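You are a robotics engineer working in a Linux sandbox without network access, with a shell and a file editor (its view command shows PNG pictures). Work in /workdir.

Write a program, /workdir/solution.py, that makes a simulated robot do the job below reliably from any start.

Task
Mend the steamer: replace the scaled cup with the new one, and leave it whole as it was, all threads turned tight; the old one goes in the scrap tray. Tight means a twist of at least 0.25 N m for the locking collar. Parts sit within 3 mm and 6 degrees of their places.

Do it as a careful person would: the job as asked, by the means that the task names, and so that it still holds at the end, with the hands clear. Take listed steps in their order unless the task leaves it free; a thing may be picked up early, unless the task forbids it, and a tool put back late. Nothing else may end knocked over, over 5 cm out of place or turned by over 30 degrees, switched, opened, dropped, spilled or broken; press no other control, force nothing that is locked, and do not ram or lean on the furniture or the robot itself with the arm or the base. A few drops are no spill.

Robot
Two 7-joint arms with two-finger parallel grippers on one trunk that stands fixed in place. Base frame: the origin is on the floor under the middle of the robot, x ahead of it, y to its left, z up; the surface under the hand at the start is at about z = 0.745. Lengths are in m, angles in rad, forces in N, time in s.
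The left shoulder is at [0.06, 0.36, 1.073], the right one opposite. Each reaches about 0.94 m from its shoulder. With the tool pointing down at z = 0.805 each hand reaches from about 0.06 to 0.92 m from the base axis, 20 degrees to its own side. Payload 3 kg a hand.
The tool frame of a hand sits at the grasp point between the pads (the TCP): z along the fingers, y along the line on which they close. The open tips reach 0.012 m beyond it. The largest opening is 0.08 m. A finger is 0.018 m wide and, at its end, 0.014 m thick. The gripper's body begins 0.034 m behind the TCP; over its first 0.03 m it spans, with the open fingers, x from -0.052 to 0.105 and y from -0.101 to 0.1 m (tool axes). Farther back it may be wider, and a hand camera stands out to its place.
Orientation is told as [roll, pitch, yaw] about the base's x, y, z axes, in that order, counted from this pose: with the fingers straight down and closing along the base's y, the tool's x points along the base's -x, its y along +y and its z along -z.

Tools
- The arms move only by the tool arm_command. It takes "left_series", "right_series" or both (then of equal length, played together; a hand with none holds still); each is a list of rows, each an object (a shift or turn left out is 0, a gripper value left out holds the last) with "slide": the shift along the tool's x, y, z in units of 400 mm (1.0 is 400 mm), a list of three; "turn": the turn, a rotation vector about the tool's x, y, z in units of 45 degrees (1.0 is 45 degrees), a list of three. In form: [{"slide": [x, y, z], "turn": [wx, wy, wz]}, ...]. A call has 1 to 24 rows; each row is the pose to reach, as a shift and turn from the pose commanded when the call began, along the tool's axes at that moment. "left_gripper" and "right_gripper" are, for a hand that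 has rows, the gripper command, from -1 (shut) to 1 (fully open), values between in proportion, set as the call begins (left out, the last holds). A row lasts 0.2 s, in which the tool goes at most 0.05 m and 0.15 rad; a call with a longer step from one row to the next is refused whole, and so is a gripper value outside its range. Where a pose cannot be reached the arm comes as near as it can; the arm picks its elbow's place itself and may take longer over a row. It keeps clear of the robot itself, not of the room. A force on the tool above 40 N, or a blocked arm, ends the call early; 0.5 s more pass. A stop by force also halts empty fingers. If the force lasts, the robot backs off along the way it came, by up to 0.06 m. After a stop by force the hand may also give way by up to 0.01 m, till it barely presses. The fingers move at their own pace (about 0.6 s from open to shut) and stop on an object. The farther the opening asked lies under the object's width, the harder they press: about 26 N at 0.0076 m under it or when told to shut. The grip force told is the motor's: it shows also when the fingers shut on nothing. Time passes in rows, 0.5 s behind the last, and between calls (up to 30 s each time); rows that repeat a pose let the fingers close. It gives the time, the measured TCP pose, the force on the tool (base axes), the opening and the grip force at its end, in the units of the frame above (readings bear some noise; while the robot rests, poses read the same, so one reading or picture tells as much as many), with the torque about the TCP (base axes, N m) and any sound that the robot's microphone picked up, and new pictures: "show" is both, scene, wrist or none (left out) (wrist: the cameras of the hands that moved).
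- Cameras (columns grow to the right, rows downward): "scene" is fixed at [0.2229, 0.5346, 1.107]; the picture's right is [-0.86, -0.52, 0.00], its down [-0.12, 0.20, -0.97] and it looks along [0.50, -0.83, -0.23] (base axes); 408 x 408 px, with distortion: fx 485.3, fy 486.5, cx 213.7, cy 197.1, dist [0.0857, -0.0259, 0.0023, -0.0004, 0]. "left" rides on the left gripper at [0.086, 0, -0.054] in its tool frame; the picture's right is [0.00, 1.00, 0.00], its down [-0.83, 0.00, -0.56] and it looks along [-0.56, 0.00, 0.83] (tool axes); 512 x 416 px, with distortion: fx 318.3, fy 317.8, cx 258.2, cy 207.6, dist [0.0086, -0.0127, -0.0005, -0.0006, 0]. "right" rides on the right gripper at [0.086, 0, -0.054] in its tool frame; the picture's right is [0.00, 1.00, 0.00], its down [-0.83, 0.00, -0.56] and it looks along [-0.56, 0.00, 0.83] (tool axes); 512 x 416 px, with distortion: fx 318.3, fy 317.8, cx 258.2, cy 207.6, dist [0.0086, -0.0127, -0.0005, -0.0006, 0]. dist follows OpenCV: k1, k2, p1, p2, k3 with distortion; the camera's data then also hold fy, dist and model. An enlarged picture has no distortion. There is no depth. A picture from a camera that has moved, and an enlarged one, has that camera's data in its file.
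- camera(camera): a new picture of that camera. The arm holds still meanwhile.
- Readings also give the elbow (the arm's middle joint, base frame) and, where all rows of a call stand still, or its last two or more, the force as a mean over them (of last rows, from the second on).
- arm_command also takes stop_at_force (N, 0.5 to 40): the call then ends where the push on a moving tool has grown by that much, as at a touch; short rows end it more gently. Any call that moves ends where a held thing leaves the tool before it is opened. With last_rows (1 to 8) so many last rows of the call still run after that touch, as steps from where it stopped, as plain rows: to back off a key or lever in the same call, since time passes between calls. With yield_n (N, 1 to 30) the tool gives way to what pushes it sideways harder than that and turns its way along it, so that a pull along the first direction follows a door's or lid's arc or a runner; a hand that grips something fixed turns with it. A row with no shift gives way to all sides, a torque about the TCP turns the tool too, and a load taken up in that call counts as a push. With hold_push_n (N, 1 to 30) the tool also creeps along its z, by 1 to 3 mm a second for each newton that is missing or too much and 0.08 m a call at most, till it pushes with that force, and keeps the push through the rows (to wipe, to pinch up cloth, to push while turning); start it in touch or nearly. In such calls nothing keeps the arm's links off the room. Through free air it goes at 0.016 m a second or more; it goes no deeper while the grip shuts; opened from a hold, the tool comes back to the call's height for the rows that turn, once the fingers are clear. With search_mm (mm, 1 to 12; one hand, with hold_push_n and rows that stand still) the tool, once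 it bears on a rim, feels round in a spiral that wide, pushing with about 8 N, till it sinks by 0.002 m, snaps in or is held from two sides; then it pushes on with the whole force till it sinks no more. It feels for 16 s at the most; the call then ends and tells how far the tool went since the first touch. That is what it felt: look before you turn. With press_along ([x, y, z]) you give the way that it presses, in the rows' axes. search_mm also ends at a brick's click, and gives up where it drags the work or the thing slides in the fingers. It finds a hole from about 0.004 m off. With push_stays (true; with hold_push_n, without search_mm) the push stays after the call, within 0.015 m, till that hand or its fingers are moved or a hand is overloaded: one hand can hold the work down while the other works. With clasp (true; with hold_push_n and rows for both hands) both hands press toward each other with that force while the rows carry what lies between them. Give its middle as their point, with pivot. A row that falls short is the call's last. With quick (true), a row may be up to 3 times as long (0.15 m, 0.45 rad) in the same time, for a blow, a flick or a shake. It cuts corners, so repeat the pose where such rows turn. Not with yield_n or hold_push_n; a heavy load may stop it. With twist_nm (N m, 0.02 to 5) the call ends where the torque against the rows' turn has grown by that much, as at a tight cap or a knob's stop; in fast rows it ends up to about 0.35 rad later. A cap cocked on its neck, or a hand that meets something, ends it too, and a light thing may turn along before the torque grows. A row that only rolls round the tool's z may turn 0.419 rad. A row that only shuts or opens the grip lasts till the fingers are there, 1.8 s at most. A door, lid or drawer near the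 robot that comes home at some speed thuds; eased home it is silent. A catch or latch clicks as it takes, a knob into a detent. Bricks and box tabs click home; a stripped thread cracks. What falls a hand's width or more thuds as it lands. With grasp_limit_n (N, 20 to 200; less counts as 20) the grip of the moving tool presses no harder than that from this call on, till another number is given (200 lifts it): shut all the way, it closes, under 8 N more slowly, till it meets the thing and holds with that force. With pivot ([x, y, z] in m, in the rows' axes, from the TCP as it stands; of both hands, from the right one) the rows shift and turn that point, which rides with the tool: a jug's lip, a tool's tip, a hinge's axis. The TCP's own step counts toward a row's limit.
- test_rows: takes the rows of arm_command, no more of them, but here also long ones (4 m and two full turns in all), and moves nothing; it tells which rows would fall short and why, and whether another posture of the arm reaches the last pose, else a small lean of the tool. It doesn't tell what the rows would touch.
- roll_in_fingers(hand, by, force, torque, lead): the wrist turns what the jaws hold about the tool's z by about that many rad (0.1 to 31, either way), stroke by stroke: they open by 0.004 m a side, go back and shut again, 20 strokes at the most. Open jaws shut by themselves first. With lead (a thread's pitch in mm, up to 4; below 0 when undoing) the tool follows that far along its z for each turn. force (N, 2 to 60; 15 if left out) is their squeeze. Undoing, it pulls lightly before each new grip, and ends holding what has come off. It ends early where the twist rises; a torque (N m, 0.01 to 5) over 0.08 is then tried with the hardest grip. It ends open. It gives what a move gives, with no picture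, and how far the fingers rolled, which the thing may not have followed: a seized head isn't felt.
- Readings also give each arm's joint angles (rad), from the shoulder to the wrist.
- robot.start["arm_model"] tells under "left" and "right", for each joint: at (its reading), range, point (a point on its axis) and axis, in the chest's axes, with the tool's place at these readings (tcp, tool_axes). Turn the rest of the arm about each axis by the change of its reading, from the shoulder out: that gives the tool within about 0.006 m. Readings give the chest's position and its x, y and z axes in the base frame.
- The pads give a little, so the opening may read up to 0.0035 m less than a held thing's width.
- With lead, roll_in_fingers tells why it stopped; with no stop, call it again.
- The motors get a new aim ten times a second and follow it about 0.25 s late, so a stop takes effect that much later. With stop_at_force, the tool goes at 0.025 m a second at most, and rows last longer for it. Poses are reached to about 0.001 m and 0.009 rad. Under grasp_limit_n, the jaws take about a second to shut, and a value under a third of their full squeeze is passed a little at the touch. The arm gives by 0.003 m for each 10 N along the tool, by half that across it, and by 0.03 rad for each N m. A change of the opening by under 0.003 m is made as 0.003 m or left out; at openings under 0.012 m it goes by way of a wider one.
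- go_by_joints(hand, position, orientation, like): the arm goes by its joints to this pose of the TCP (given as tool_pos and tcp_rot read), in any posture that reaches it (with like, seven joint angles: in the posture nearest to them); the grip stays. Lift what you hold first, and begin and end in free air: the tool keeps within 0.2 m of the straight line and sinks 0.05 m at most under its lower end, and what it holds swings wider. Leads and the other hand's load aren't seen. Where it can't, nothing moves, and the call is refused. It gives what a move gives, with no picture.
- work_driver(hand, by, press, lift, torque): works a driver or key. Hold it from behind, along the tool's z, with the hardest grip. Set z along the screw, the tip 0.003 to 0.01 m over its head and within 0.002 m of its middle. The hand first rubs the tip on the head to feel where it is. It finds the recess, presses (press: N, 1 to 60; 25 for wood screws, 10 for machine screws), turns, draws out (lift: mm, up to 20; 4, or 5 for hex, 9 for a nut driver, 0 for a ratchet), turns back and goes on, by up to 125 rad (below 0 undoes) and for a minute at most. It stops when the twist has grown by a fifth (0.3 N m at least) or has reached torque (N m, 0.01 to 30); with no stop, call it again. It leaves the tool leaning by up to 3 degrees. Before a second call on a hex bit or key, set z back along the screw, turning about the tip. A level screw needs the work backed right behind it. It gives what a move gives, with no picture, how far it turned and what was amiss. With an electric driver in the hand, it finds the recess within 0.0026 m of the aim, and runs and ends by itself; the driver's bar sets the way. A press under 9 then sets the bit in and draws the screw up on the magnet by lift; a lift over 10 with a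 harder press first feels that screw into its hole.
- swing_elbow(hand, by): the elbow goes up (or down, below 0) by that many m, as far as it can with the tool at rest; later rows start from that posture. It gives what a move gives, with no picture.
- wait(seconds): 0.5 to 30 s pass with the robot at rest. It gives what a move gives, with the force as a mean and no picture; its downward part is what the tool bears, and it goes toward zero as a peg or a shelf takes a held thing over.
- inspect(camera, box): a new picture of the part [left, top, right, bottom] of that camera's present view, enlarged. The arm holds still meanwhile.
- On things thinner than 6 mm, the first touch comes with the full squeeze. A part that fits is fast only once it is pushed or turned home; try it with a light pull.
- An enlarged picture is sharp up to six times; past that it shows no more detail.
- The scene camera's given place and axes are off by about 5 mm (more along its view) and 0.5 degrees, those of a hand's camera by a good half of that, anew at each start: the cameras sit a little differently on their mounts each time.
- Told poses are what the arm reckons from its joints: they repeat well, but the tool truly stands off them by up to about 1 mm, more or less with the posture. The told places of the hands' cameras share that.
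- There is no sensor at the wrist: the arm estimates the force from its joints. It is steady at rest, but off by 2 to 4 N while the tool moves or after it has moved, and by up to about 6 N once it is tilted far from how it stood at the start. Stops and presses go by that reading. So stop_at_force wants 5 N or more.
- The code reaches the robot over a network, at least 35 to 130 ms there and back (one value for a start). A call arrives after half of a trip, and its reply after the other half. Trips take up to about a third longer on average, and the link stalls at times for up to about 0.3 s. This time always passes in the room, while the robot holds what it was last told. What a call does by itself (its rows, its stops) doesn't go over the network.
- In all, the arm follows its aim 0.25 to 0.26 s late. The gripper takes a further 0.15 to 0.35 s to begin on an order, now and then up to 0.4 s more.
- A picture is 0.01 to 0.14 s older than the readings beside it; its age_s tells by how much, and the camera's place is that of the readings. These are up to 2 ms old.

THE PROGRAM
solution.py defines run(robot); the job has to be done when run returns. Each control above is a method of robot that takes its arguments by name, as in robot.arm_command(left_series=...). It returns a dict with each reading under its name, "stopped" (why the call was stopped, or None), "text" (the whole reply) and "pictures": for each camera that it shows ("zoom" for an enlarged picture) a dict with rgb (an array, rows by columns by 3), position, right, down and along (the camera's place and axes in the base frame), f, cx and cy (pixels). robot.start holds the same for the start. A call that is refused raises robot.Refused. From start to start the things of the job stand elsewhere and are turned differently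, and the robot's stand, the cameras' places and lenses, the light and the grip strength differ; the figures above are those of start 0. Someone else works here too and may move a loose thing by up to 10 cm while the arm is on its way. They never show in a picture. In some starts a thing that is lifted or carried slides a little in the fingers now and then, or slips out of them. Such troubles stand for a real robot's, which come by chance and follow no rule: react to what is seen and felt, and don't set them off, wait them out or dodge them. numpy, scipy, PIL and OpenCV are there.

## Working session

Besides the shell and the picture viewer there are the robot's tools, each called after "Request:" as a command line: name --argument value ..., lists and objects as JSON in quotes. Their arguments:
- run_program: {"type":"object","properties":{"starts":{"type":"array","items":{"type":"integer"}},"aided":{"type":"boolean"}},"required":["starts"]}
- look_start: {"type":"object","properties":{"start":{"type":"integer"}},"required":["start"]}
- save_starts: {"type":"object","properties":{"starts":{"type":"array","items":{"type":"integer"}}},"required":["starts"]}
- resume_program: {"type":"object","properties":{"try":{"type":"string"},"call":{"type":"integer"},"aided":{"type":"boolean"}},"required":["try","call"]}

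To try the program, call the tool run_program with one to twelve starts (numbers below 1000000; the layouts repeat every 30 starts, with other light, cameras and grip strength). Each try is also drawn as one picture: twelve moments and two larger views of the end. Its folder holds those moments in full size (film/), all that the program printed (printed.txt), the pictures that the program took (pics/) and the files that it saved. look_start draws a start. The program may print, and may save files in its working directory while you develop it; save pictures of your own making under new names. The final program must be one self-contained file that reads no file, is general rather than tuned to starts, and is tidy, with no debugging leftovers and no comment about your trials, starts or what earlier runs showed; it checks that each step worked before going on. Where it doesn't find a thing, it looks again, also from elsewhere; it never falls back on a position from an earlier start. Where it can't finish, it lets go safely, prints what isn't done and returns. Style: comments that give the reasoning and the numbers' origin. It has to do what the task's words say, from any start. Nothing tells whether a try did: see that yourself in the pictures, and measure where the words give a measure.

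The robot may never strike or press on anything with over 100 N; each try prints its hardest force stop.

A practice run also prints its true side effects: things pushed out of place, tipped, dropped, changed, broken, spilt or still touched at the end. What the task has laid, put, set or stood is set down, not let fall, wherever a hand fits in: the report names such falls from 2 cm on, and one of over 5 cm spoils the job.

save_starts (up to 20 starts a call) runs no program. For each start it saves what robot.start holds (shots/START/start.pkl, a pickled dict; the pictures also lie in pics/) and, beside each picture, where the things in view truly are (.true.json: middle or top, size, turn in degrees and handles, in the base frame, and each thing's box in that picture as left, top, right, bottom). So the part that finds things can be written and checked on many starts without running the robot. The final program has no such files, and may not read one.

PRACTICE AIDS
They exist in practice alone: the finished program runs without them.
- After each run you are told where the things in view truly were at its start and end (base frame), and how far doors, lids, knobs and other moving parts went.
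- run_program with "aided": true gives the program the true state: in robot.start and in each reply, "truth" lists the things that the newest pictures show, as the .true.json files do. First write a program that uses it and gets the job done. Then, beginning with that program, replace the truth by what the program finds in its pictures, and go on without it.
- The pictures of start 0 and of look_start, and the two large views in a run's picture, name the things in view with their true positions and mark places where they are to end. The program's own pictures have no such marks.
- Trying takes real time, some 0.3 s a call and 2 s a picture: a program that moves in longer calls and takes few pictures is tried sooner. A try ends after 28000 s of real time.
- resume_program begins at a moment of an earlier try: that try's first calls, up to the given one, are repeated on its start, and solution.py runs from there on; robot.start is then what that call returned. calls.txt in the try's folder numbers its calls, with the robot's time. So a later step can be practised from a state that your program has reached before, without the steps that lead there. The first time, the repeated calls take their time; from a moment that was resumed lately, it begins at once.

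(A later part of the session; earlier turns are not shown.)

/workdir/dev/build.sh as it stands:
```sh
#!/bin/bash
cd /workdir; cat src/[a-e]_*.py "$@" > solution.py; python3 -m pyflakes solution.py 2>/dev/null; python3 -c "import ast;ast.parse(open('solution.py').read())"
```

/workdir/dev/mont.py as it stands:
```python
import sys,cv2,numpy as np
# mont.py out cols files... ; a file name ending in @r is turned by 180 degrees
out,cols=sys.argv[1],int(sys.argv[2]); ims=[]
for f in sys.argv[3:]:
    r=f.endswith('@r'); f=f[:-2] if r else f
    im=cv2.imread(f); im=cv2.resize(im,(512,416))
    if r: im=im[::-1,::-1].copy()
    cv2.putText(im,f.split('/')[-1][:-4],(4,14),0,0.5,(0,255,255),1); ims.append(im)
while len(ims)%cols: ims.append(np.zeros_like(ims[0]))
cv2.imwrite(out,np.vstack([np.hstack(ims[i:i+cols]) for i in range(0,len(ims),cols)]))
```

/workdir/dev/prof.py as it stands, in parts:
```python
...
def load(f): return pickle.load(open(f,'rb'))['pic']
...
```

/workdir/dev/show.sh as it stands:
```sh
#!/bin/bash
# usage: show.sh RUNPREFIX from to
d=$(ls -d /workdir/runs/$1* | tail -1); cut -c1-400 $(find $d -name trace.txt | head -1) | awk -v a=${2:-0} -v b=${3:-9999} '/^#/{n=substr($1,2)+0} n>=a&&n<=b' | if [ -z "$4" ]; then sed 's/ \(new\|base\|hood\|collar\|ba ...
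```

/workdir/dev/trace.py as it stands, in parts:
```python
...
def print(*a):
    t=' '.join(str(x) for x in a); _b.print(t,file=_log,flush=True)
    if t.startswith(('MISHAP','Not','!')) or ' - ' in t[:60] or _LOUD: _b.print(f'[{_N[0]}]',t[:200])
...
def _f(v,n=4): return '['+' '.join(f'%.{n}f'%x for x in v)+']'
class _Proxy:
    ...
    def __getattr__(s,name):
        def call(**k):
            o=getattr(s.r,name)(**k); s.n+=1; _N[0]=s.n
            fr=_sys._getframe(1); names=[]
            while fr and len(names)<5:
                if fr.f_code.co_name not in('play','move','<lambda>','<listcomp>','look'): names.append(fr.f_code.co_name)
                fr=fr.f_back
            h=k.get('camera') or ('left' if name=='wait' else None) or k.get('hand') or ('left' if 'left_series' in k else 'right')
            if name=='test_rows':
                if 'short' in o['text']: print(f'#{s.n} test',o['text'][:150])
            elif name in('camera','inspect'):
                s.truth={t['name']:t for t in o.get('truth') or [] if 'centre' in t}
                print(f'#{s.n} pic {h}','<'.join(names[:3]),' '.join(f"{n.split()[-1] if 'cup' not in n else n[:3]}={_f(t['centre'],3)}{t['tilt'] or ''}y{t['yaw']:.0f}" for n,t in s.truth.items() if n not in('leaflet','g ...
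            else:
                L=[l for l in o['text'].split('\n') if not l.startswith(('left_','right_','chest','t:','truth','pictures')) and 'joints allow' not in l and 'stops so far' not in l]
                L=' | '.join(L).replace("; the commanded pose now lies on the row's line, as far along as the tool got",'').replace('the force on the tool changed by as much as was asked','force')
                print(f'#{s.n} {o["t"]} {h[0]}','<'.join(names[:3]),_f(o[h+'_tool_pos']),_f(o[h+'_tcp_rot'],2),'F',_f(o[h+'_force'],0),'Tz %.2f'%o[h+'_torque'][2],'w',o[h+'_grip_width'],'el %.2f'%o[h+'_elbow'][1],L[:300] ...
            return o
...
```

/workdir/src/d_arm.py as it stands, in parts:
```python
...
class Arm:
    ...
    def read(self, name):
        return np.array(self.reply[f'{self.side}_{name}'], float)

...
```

```bash
cd /workdir; ls runs/029_start6; dev/show.sh 029_start15 108 122 t | cut -c1-250; echo; dev/show.sh 029_start2 110 116 t| cut -c1-250; echo; dev/show.sh 029_start6 216 231 | cut -c1-330;  echo; dev/show.sh 029_start4 238 246 t| cut -c1-250
```

```text
calls.txt
film
film.png
pics
printed.txt
solution.py
trace.txt
#108 174.9 r go<hop<travel [0.7617 -0.0908 0.8795] [0.00 0.00 0.37] F [-2 -1 2] Tz 0.10 w 0.0718 el -0.27 
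#109 175.7 r set_fingers<approach<grasp [0.7620 -0.0914 0.8800] [0.00 -0.00 0.37] F [-2 -0 1] Tz 0.13 w 0.0718 el -0.27 
#110 pic right approach<grasp<fetch new=[0.684 0.191 0.781]y-165 collar=[0.378 0.180 0.781]y-6 hood=[0.509 -0.001 0.789]y-74 sca=[0.761 -0.089 0.826]y-90 base=[0.761 -0.089 0.796]y-90 tray=[0.675 -0.365 0.765]y-90
       fit 0.83 [0.7620 -0.0908 0.7527]
#111 177.8 r approach<grasp<fetch [0.7617 -0.0908 0.8517] [0.00 0.00 0.37] F [0 0 1] Tz 0.33 w 0.0718 el -0.27 
#112 179.7 r set_fingers<shut_on<grasp [0.7616 -0.0907 0.8518] [0.00 -0.00 0.37] F [0 0 1] Tz 0.31 w 0.051 el -0.27 
#113 181.2 r go<lift_off<fetch [0.7616 -0.0904 0.8897] [0.00 -0.00 0.37] F [-0 1 0] Tz -0.07 w 0.041 el -0.27 stopped in row 6 (right hand): the held thing left the tool; the commanded pose is now the measured one
MISHAP the scaled cup slipped out of the fingers
#114 182.8 l run<run<<module> [0.3410 0.3799 1.1435] [0.00 -0.00 -0.01] F [0 1 -1] Tz -0.02 w 0.0799 el 0.38 
#115 184.2 r set_fingers<back_off<run [0.7616 -0.0904 0.8897] [0.00 -0.00 0.37] F [-0 1 0] Tz -0.08 w 0.0721 el -0.27 
#116 185.8 r back_off<run<run [0.7614 -0.0905 0.9296] [0.00 -0.00 0.37] F [-2 0 0] Tz 0.11 w 0.0721 el -0.27 
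#117 pic left run<run<<module> new=[0.684 0.191 0.781]y-165 collar=[0.378 0.180 0.781]y-6 hood=[0.509 -0.001 0.789]y-74 sca=[0.761 -0.089 0.826]y-91 base=[0.761 -0.089 0.796]y-90 tray=[0.675 -0.365 0.765]y-90
#118 pic right run<run<<module> new=[0.684 0.191 0.781]y-165 collar=[0.378 0.180 0.781]y-6 hood=[0.509 -0.001 0.789]y-74 sca=[0.761 -0.089 0.826]y-91 base=[0.761 -0.089 0.796]y-90 tray=[0.675 -0.365 0.765]y-90
#119 188.6 r go<hop<travel [0.5544 -0.3637 1.1192] [0.00 0.00 0.00] F [0 1 2] Tz -0.09 w 0.0721 el -0.36 
#120 pic right overviews<see_tray<scrap new=[0.684 0.191 0.781]y-165 basket=[0.528 -0.218 0.759]y-94 collar=[0.378 0.180 0.781]y-6 hood=[0.509 -0.001 0.789]y-74 sca=[0.761 -0.089 0.826]y-91 tray=[0.675 -0.365 0.765]y-90
       find_tray [ 0.67625 -0.3625   0.7575 ]
#121 191.5 r go<hop<travel [0.7602 -0.0922 0.9023] [-0.01 0.00 0.36] F [-1 1 -0] Tz 0.07 w 0.0721 el -0.27 
#122 192.5 r go<hop<travel [0.7588 -0.0924 0.8866] [0.00 -0.00 0.37] F [1 0 -1] Tz 0.00 w 0.0721 el -0.28 

#110 pic left approach<grasp<fetch new=[0.689 0.251 0.781]y165 collar=[0.770 0.482 0.781]y-23 hood=[0.493 0.108 0.789]y-100 sca=[0.761 0.109 0.826]y-89 base=[0.761 0.109 0.796]y-89 tray=[0.675 -0.165 0.765]y-90
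       fit 0.84 [0.7599 0.1084 0.7534]
#111 178.0 l approach<grasp<fetch [0.7600 0.1079 0.8535] [-0.00 -0.16 -0.35] F [1 0 1] Tz 0.09 w 0.0719 el 0.27 
#112 179.6 l set_fingers<shut_on<grasp [0.7600 0.1081 0.8536] [-0.00 -0.16 -0.35] F [1 0 0] Tz 0.00 w 0.0512 el 0.27 
#113 180.9 l go<lift_off<fetch [0.7600 0.1083 0.8858] [-0.00 -0.16 -0.35] F [1 0 1] Tz -0.05 w 0.0159 el 0.28 stopped in row 5 (left hand): the held thing left the tool; the commanded pose is now the measured one
MISHAP the scaled cup slipped out of the fingers
#114 182.5 l run<run<<module> [0.7600 0.1083 0.8857] [-0.00 -0.16 -0.35] F [0 1 1] Tz -0.08 w 0.0 el 0.28 
#115 183.7 l set_fingers<back_off<run [0.7600 0.1083 0.8858] [-0.00 -0.16 -0.35] F [0 1 1] Tz -0.08 w 0.03 el 0.28 
#116 185.5 l back_off<run<run [0.7537 0.1108 0.9256] [-0.00 -0.16 -0.35] F [1 -0 -1] Tz -0.13 w 0.03 el 0.28 

#216 pic left look_at<close_look<seek
       fit 0.37 [0.5464 0.1752 0.7533]
       fit 0.96 [0.5502 0.1693 0.7438]
#218 359.7 l go<hop<travel [0.4825 0.1949 0.8564] [-0.46 0.00 1.20] F [1 -0 1] Tz -0.08 w 0.0722 el 0.27 
#219 361.6 l set_fingers<approach<grasp [0.4828 0.1957 0.8564] [-0.46 0.00 1.20] F [1 -1 0] Tz 0.00 w 0.0301 el 0.27 
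#220 pic left approach<grasp<fetch
       fit 0.78 [0.5505 0.1687 0.7440]
#221 364.7 l approach<grasp<fetch [0.5013 0.1879 0.8161] [-0.47 -0.00 1.20] F [2 -0 1] Tz 0.01 w 0.0301 el 0.24 
#222 366.1 l set_fingers<shut_on<grasp [0.5020 0.1873 0.8174] [-0.48 -0.00 1.20] F [2 -0 2] Tz -0.09 w 0.0027 el 0.24 
#223 367.8 l go<fetch<put_in [0.5018 0.1883 0.8459] [-0.47 -0.00 1.20] F [1 -0 -2] Tz -0.22 w 0.0027 el 0.26 
#224 370.4 l go<hop<travel [0.5020 0.1877 0.9805] [-0.47 -0.01 1.20] F [1 -0 -2] Tz -0.15 w 0.0027 el 0.35 
#225 372.2 l go<hop<travel [0.6149 0.1601 0.9850] [-0.48 0.00 1.22] F [1 0 -0] Tz -0.08 w 0.0027 el 0.32 left hand out of reach, approached as far as the arm can: row 5 (row 5: joint 5, 6 at its end (1 is at the shoulder
#226 373.1 l go<hop<travel [0.6227 0.1584 0.9841] [-0.49 -0.00 1.22] F [1 1 -1] Tz 0.06 w 0.0027 el 0.31 left hand out of reach, approached as far as the arm can: row 1 (row 1: joint 5, 6 at its end (1 is at the shoulder
#227 373.9 l go<hop<travel [0.6309 0.1568 0.9840] [-0.50 0.00 1.22] F [1 -0 0] Tz 0.00 w 0.0027 el 0.31 left hand out of reach, approached as far as the arm can: row 1 (row 1: joint 5, 6 at its end (1 is at the shoulder)
MISHAP the left arm cannot get to [0.76 0.12 0.99]
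#228 375.6 l run<run<<module> [0.6308 0.1569 0.9840] [-0.50 0.00 1.22] F [1 -0 0] Tz -0.01 w 0.0027 el 0.31 
#229 376.6 l back_off<run<run [0.6298 0.1569 0.9905] [-0.51 -0.00 1.22] F [2 1 -1] Tz -0.31 w 0.0027 el 0.31 left hand out of reach, approached as far as the arm can: row 2 (row 2: joint 5, 6 at its end (1 is at the shou
#230 pic left run<run<<module>
#231 pic right run<run<<module>

#238 pic right approach<grasp<fetch new=[0.714 -0.039 0.826]y-99 collar=[0.714 -0.039 0.866]y-51 hood=[0.449 0.014 0.789]y-70 base=[0.714 -0.039 0.796]y-90 tray=[0.626 -0.314 0.765]y-90
       fit 0.75 [0.4491 0.0146 0.7432]
#239 380.6 r approach<grasp<fetch [0.4118 -0.0214 0.8158] [-0.47 -0.00 2.34] F [-5 -2 1] Tz -0.10 w 0.0297 el -0.28 
#240 381.8 r set_fingers<shut_on<grasp [0.4124 -0.0213 0.8168] [-0.47 -0.00 2.34] F [-4 -2 2] Tz -0.12 w 0.0025 el -0.28 
#241 383.4 r go<fetch<put_in [0.4117 -0.0211 0.8459] [-0.47 -0.00 2.34] F [-3 -2 -1] Tz -0.03 w 0.0025 el -0.28 
#242 387.3 r go<hop<travel [0.4108 -0.0211 0.9808] [-0.47 -0.00 2.34] F [-2 -0 2] Tz -0.08 w 0.0025 el -0.30 
#243 389.8 r go<hop<travel [0.6662 -0.0615 0.9928] [-0.48 -0.01 2.02] F [-2 -2 2] Tz 0.10 w 0.0025 el -0.33 
#244 pic right line_up<put_on<put_in new=[0.714 -0.039 0.826]y-99 collar=[0.714 -0.039 0.866]y-51 hood=[0.713 -0.039 0.966]3y-87 base=[0.714 -0.039 0.796]y-90 tray=[0.626 -0.314 0.765]y-90
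       find_held 0.39 [0.7117 -0.0396 0.9192] tilt 2.3  shift [-0.3 0.9 0.1]
MISHAP the face hood is not seen in the fingers
#245 391.7 l run<run<<module> [0.3399 0.3797 1.1443] [0.00 -0.00 0.00] F [0 -0 -0] Tz 0.10 w 0.072 el 0.38 
#246 393.3 r back_off<run<run [0.6665 -0.0608 1.0329] [-0.47 -0.01 2.02] F [-3 -1 -1] Tz -0.09 w 0.0025 el -0.33 
```

```bash
cd /workdir; python3 - <<'E'
import pickle,numpy as np
st=pickle.load(open('shots/6/start.pkl','rb'))
m=st['arm_model']['left']
print(type(m)); 
for k,v in (m.items() if isinstance(m,dict) else enumerate(m)):
    if isinstance(v,list) and isinstance(v[0],dict):
        for j in v: print(j)
    else: print(k,v)
E
ls runs/029_start4/pics | tail -8; python3 dev/mont.py dev/m.png 2 $(ls runs/029_start4/pics/*right.png | tail -2 | head -1) $(ls runs/028_start12/pics/*left.png | tail -1); dev/show.sh 029_start6 20 36 | cut -c1-200
```

```text
<class 'dict'>
at [0.04974, -0.48398, 0.06685, 2.215, 0.03142, 1.40953, 0.10629]
range [[-2.86234, 2.86234], [-1.72788, 1.72788], [-2.86234, 2.86234], [0.10472, 3.03687], [-2.86234, 2.86234], [-0.57596, 3.12414], [-3.64774, 2.07694]]
point [[0.06, 0.36, 0.0], [0.06, 0.36, 0.0], [-0.0869, 0.3673, 0.2797], [-0.0144, 0.3582, 0.318], [0.3755, 0.3149, 0.3379], [0.3755, 0.3149, 0.3379], [0.4631, 0.3058, 0.2309]]
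axis [[0.0, 0.0, -1.0], [0.0496, 0.9988, 0.0], [0.4648, -0.0231, -0.8851], [0.1086, 0.9936, 0.0311], [-0.9818, 0.1023, 0.1603], [0.1036, 0.9946, 0.0001], [-0.0003, -0.0001, 1.0]]
slides [False, False, False, False, False, False, False]
tcp [0.4631, 0.3058, 0.1309]
tool_axes [[-1.0, -0.0025, -0.0003], [-0.0025, 1.0, 0.0001], [0.0003, 0.0001, -1.0]]
276_right.json
276_right.png
283_right.json
283_right.png
286_left.json
286_left.png
287_right.json
287_right.png
#20 pic left look_at<close_look<seek
       fit 0.77 [0.8107 0.1119 0.7533]
       fit 0.65 [0.8131 0.1103 0.7460]
#22 33.7 l go<hop<travel [0.7859 0.1196 1.0080] [0.00 0.01 -0.32] F [2 0 -1] Tz -0.05 w 0.08 el 0.29 
#23 37.1 l go<hop<travel [0.7423 0.1348 1.0071] [-0.47 0.01 1.25] F [2 -1 -0] Tz -0.15 w 0.08 el 0.30 
#24 38.2 l go<hop<travel [0.7420 0.1349 1.0021] [-0.46 0.00 1.25] F [1 -1 0] Tz -0.07 w 0.08 el 0.30 
#25 39.6 l set_fingers<approach<grasp [0.7420 0.1349 1.0022] [-0.46 0.00 1.25] F [1 -1 0] Tz -0.07 w 0.0301 el 0.30 
#26 pic left approach<grasp<fetch
       fit 0.79 [0.8110 0.1114 0.7533]
#27 42.7 l approach<grasp<fetch [0.7617 0.1284 0.9611] [-0.47 -0.00 1.25] F [1 -0 1] Tz -0.12 w 0.0301 el 0.29 
#28 44.0 l set_fingers<shut_on<grasp [0.7609 0.1273 0.9606] [-0.48 -0.01 1.25] F [1 -2 1] Tz -0.19 w 0.0032 el 0.28 
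#29 45.6 l go<lift_off<fetch [0.7612 0.1278 0.9853] [-0.47 -0.00 1.26] F [1 -0 -1] Tz -0.12 w 0.0027 el 0.29 heard: pop
#30 pic left lift_off<fetch<take_off
       find_held 0.56 [0.8092 0.1134 0.9104] tilt 2.2  shift [-0.4 2.2 2.1]
       fit 0.87 [0.8116 0.1102 0.7533]
#32 49.0 l go<hop<travel [0.5012 0.1895 0.9623] [-0.51 -0.01 1.18] F [1 -0 0] Tz -0.17 w 0.0027 el 0.35 
#33 50.8 l go<hop<travel [0.4996 0.1880 0.8427] [-0.50 -0.02 1.19] F [1 0 -0] Tz -0.16 w 0.0027 el 0.31 
#34 pic left set_down<take_off<run
       find_held 0.58 [0.5490 0.1698 0.7697] tilt 0.2  shift [0.5 0.1 -0.1]
#35 52.2 l go<set_down<take_off [0.5002 0.1889 0.8381] [-0.51 -0.02 1.19] F [1 0 2] Tz -0.10 w 0.0027 el 0.31 
#36 54.5 l lower<set_down<take_off [0.5004 0.1879 0.8150] [-0.52 -0.02 1.19] F [-0 -1 5] Tz -0.04 w 0.0027 el 0.30 
```

View /workdir/dev/m.png

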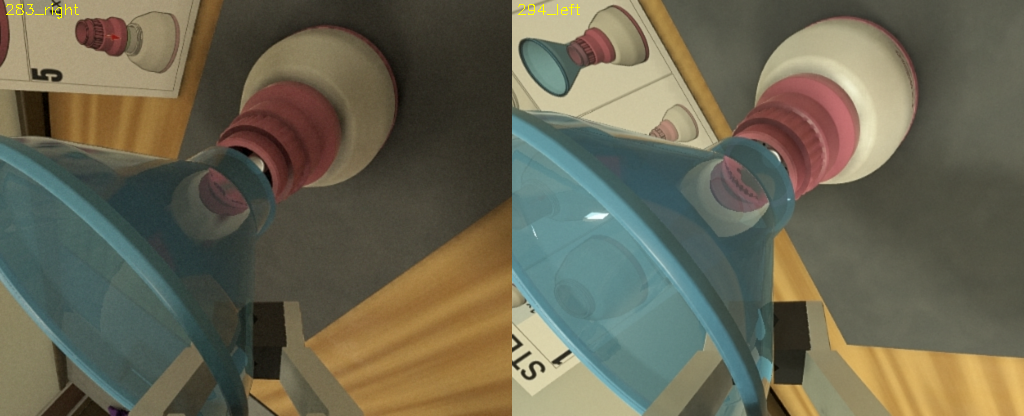

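```bash
cd /workdir; python3 - <<'E'
import pickle
st=pickle.load(open('shots/6/start.pkl','rb'))
print(st['arm_model']['right']['range'], st['arm_model']['right']['axis'])
p='dev/trace.py'; s=open(p).read()
s=s.replace("'el %.2f'%o[h+'_elbow'][1]","'el %.2f'%o[h+'_elbow'][1],'q'+_f(o[h+'_joint angles'],1)")
open(p,'w').write(s)
E
cat > dev/x4.py <<'E'

def run(robot):
    global _LOUD; _LOUD=True
    print(_f(robot.start['left_joint angles'],2),robot.start['left_elbow'])
E
dev/build.sh dev/trace.py dev/x4.py; dev/show.sh 029_start6 150 215 | grep -v '^  ' | cut -c1-150 | awk 'NR%3==0'
```

```text
[[-2.86234, 2.86234], [-1.72788, 1.72788], [-2.86234, 2.86234], [0.10472, 3.03687], [-2.86234, 2.86234], [-0.57596, 3.12414], [-3.64774, 2.07694]] [[0.0, 0.0, 1.0], [-0.3791, 0.9254, 0.0], [-0.0586, -0.024, 0.998], [-0.4642, 0.8857, -0.006], [0.8414, 0.4389, -0.3153], [-0.4626, 0.8865, -0.0005], [0.0001, -0.0005, -1.0]]
#152 243.6 l go<hop<travel [0.8139 0.1075 0.8926] [-0.00 -0.07 -0.32] F [0 1 -1] Tz -0.09 w 0.0504 el 0.27 
#155 248.2 l set_fingers<let_go<put_on [0.8146 0.1067 0.8663] [-0.00 -0.07 -0.32] F [1 0 0] Tz 0.01 w 0.0724 el 0.27 
#157 251.0 l go<hop<travel [0.8110 0.1078 0.9205] [-0.00 -0.07 -0.32] F [2 1 -1] Tz -0.04 w 0.0724 el 0.28 
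#160 pic left look_at<close_look<seek
#164 pic left approach<grasp<fetch
#167 263.4 l go<fetch<put_in [0.4803 -0.0596 0.8328] [-0.00 -0.08 -0.79] F [1 1 -1] Tz -0.14 w 0.0527 el 0.24 
#170 270.7 l go<hop<travel [0.8068 0.1115 0.9620] [-0.00 -0.07 -0.32] F [2 1 -1] Tz -0.22 w 0.0527 el 0.28 
#173 275.6 l put_on<put_in<run [0.8132 0.1083 0.9029] [-0.00 -0.09 -0.32] F [2 1 1] Tz -0.06 w 0.0527 el 0.28 
#176 280.4 l go<let_go<put_on [0.8101 0.1090 0.9374] [-0.00 -0.09 -0.32] F [1 0 -0] Tz -0.04 w 0.0718 el 0.28 
#178 pic left look_at<close_look<seek
#181 pic left approach<grip_collar<screw_down
#184 292.9 l press<screw_down<run [0.8137 0.1090 0.8932] [0.00 0.00 1.58] F [-3 2 10] Tz 0.04 w 0.0542 el 0.25 
#187 300.3 l set_fingers<grip_collar<screw_down [0.8137 0.1088 0.8922] [0.00 -0.00 -2.22] F [1 0 0] Tz -0.16 w 0.0722 el 0.28 
#190 306.2 l set_fingers<shut_on<grip_collar [0.8132 0.1071 0.8915] [0.00 0.00 1.57] F [3 -0 0] Tz -0.09 w 0.0532 el 0.25 
#193 314.4 l press<grip_collar<screw_down [0.8140 0.1082 0.8895] [0.00 -0.00 -2.23] F [4 2 1] Tz -0.13 w 0.0531 el 0.28 
#196 319.6 l go<grip_collar<screw_down [0.8139 0.1081 0.8880] [0.00 -0.00 1.57] F [1 1 0] Tz 0.03 w 0.0721 el 0.25 
#199 328.0 l roll<screw_down<run [0.8131 0.1072 0.8864] [0.00 0.00 -2.23] F [1 -1 8] Tz -0.12 w 0.0532 el 0.28 
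#202 333.7 l roll<grip_collar<screw_down [0.8130 0.1088 0.8845] [0.00 0.00 1.20] F [1 0 0] Tz -0.07 w 0.0722 el 0.25 
#205 339.1 l press<screw_down<run [0.8138 0.1066 0.8865] [0.00 0.00 1.57] F [-10 5 23] Tz -0.24 w 0.0542 el 0.25 
#208 345.2 l roll<tighten<screw_down [0.8141 0.1067 0.8860] [0.00 -0.01 0.45] F [-5 3 17] Tz 0.12 w 0.0542 el 0.26 
#211 349.1 l press<screw_down<run [0.8143 0.1066 0.8860] [0.00 -0.01 0.43] F [0 1 0] Tz 0.55 w 0.0542 el 0.26 
put on the face hood
```

Request:
resume_program --try "029_start6" --call 224 --aided true

```text
start 6: the program ran to its end; ended at 371 s after 0 calls; force stops 0; side effects: st hood is still touched; picture: runs/030_start6/film.png
truly, at the start (base frame, m): new cup middle [0.85, 0.25, 0.781], turned -178.0 degrees; vent lid middle [0.81, 0.11, 0.872], turned -90.0 degrees; locking collar middle [0.81, 0.11, 0.866], turned -90.0 degrees; face hood middle [0.81, 0.11, 0.935], turned -90.0 degrees; scrap top [0.725, -0.165, 0.758], turned -90.0 degrees; scrap tray middle [0.725, -0.165, 0.765], turned -90.0 degrees
truly, at the end (base frame, m): new cup middle [0.815, 0.106, 0.826], turned 139.0 degrees; vent lid middle [0.815, 0.106, 0.872], turned -81.0 degrees; locking collar middle [0.815, 0.106, 0.866], turned -45.0 degrees; face hood middle [0.551, 0.169, 0.952], turned -89.0 degrees; scaled cup middle [0.724, -0.162, 0.785], turned -105.0 degrees; scrap top [0.726, -0.165, 0.758], turned -90.0 degrees; steamer base middle [0.815, 0.106, 0.796], turned -83.0 degrees; grey work board middle [0.791, 0.09, 0.749], turned -90.0 degrees
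[0] [-0.62 0.16 1.12 2.19 2.68 -0.45 -1.10] [0.173, 0.3492, 1.3791]
```

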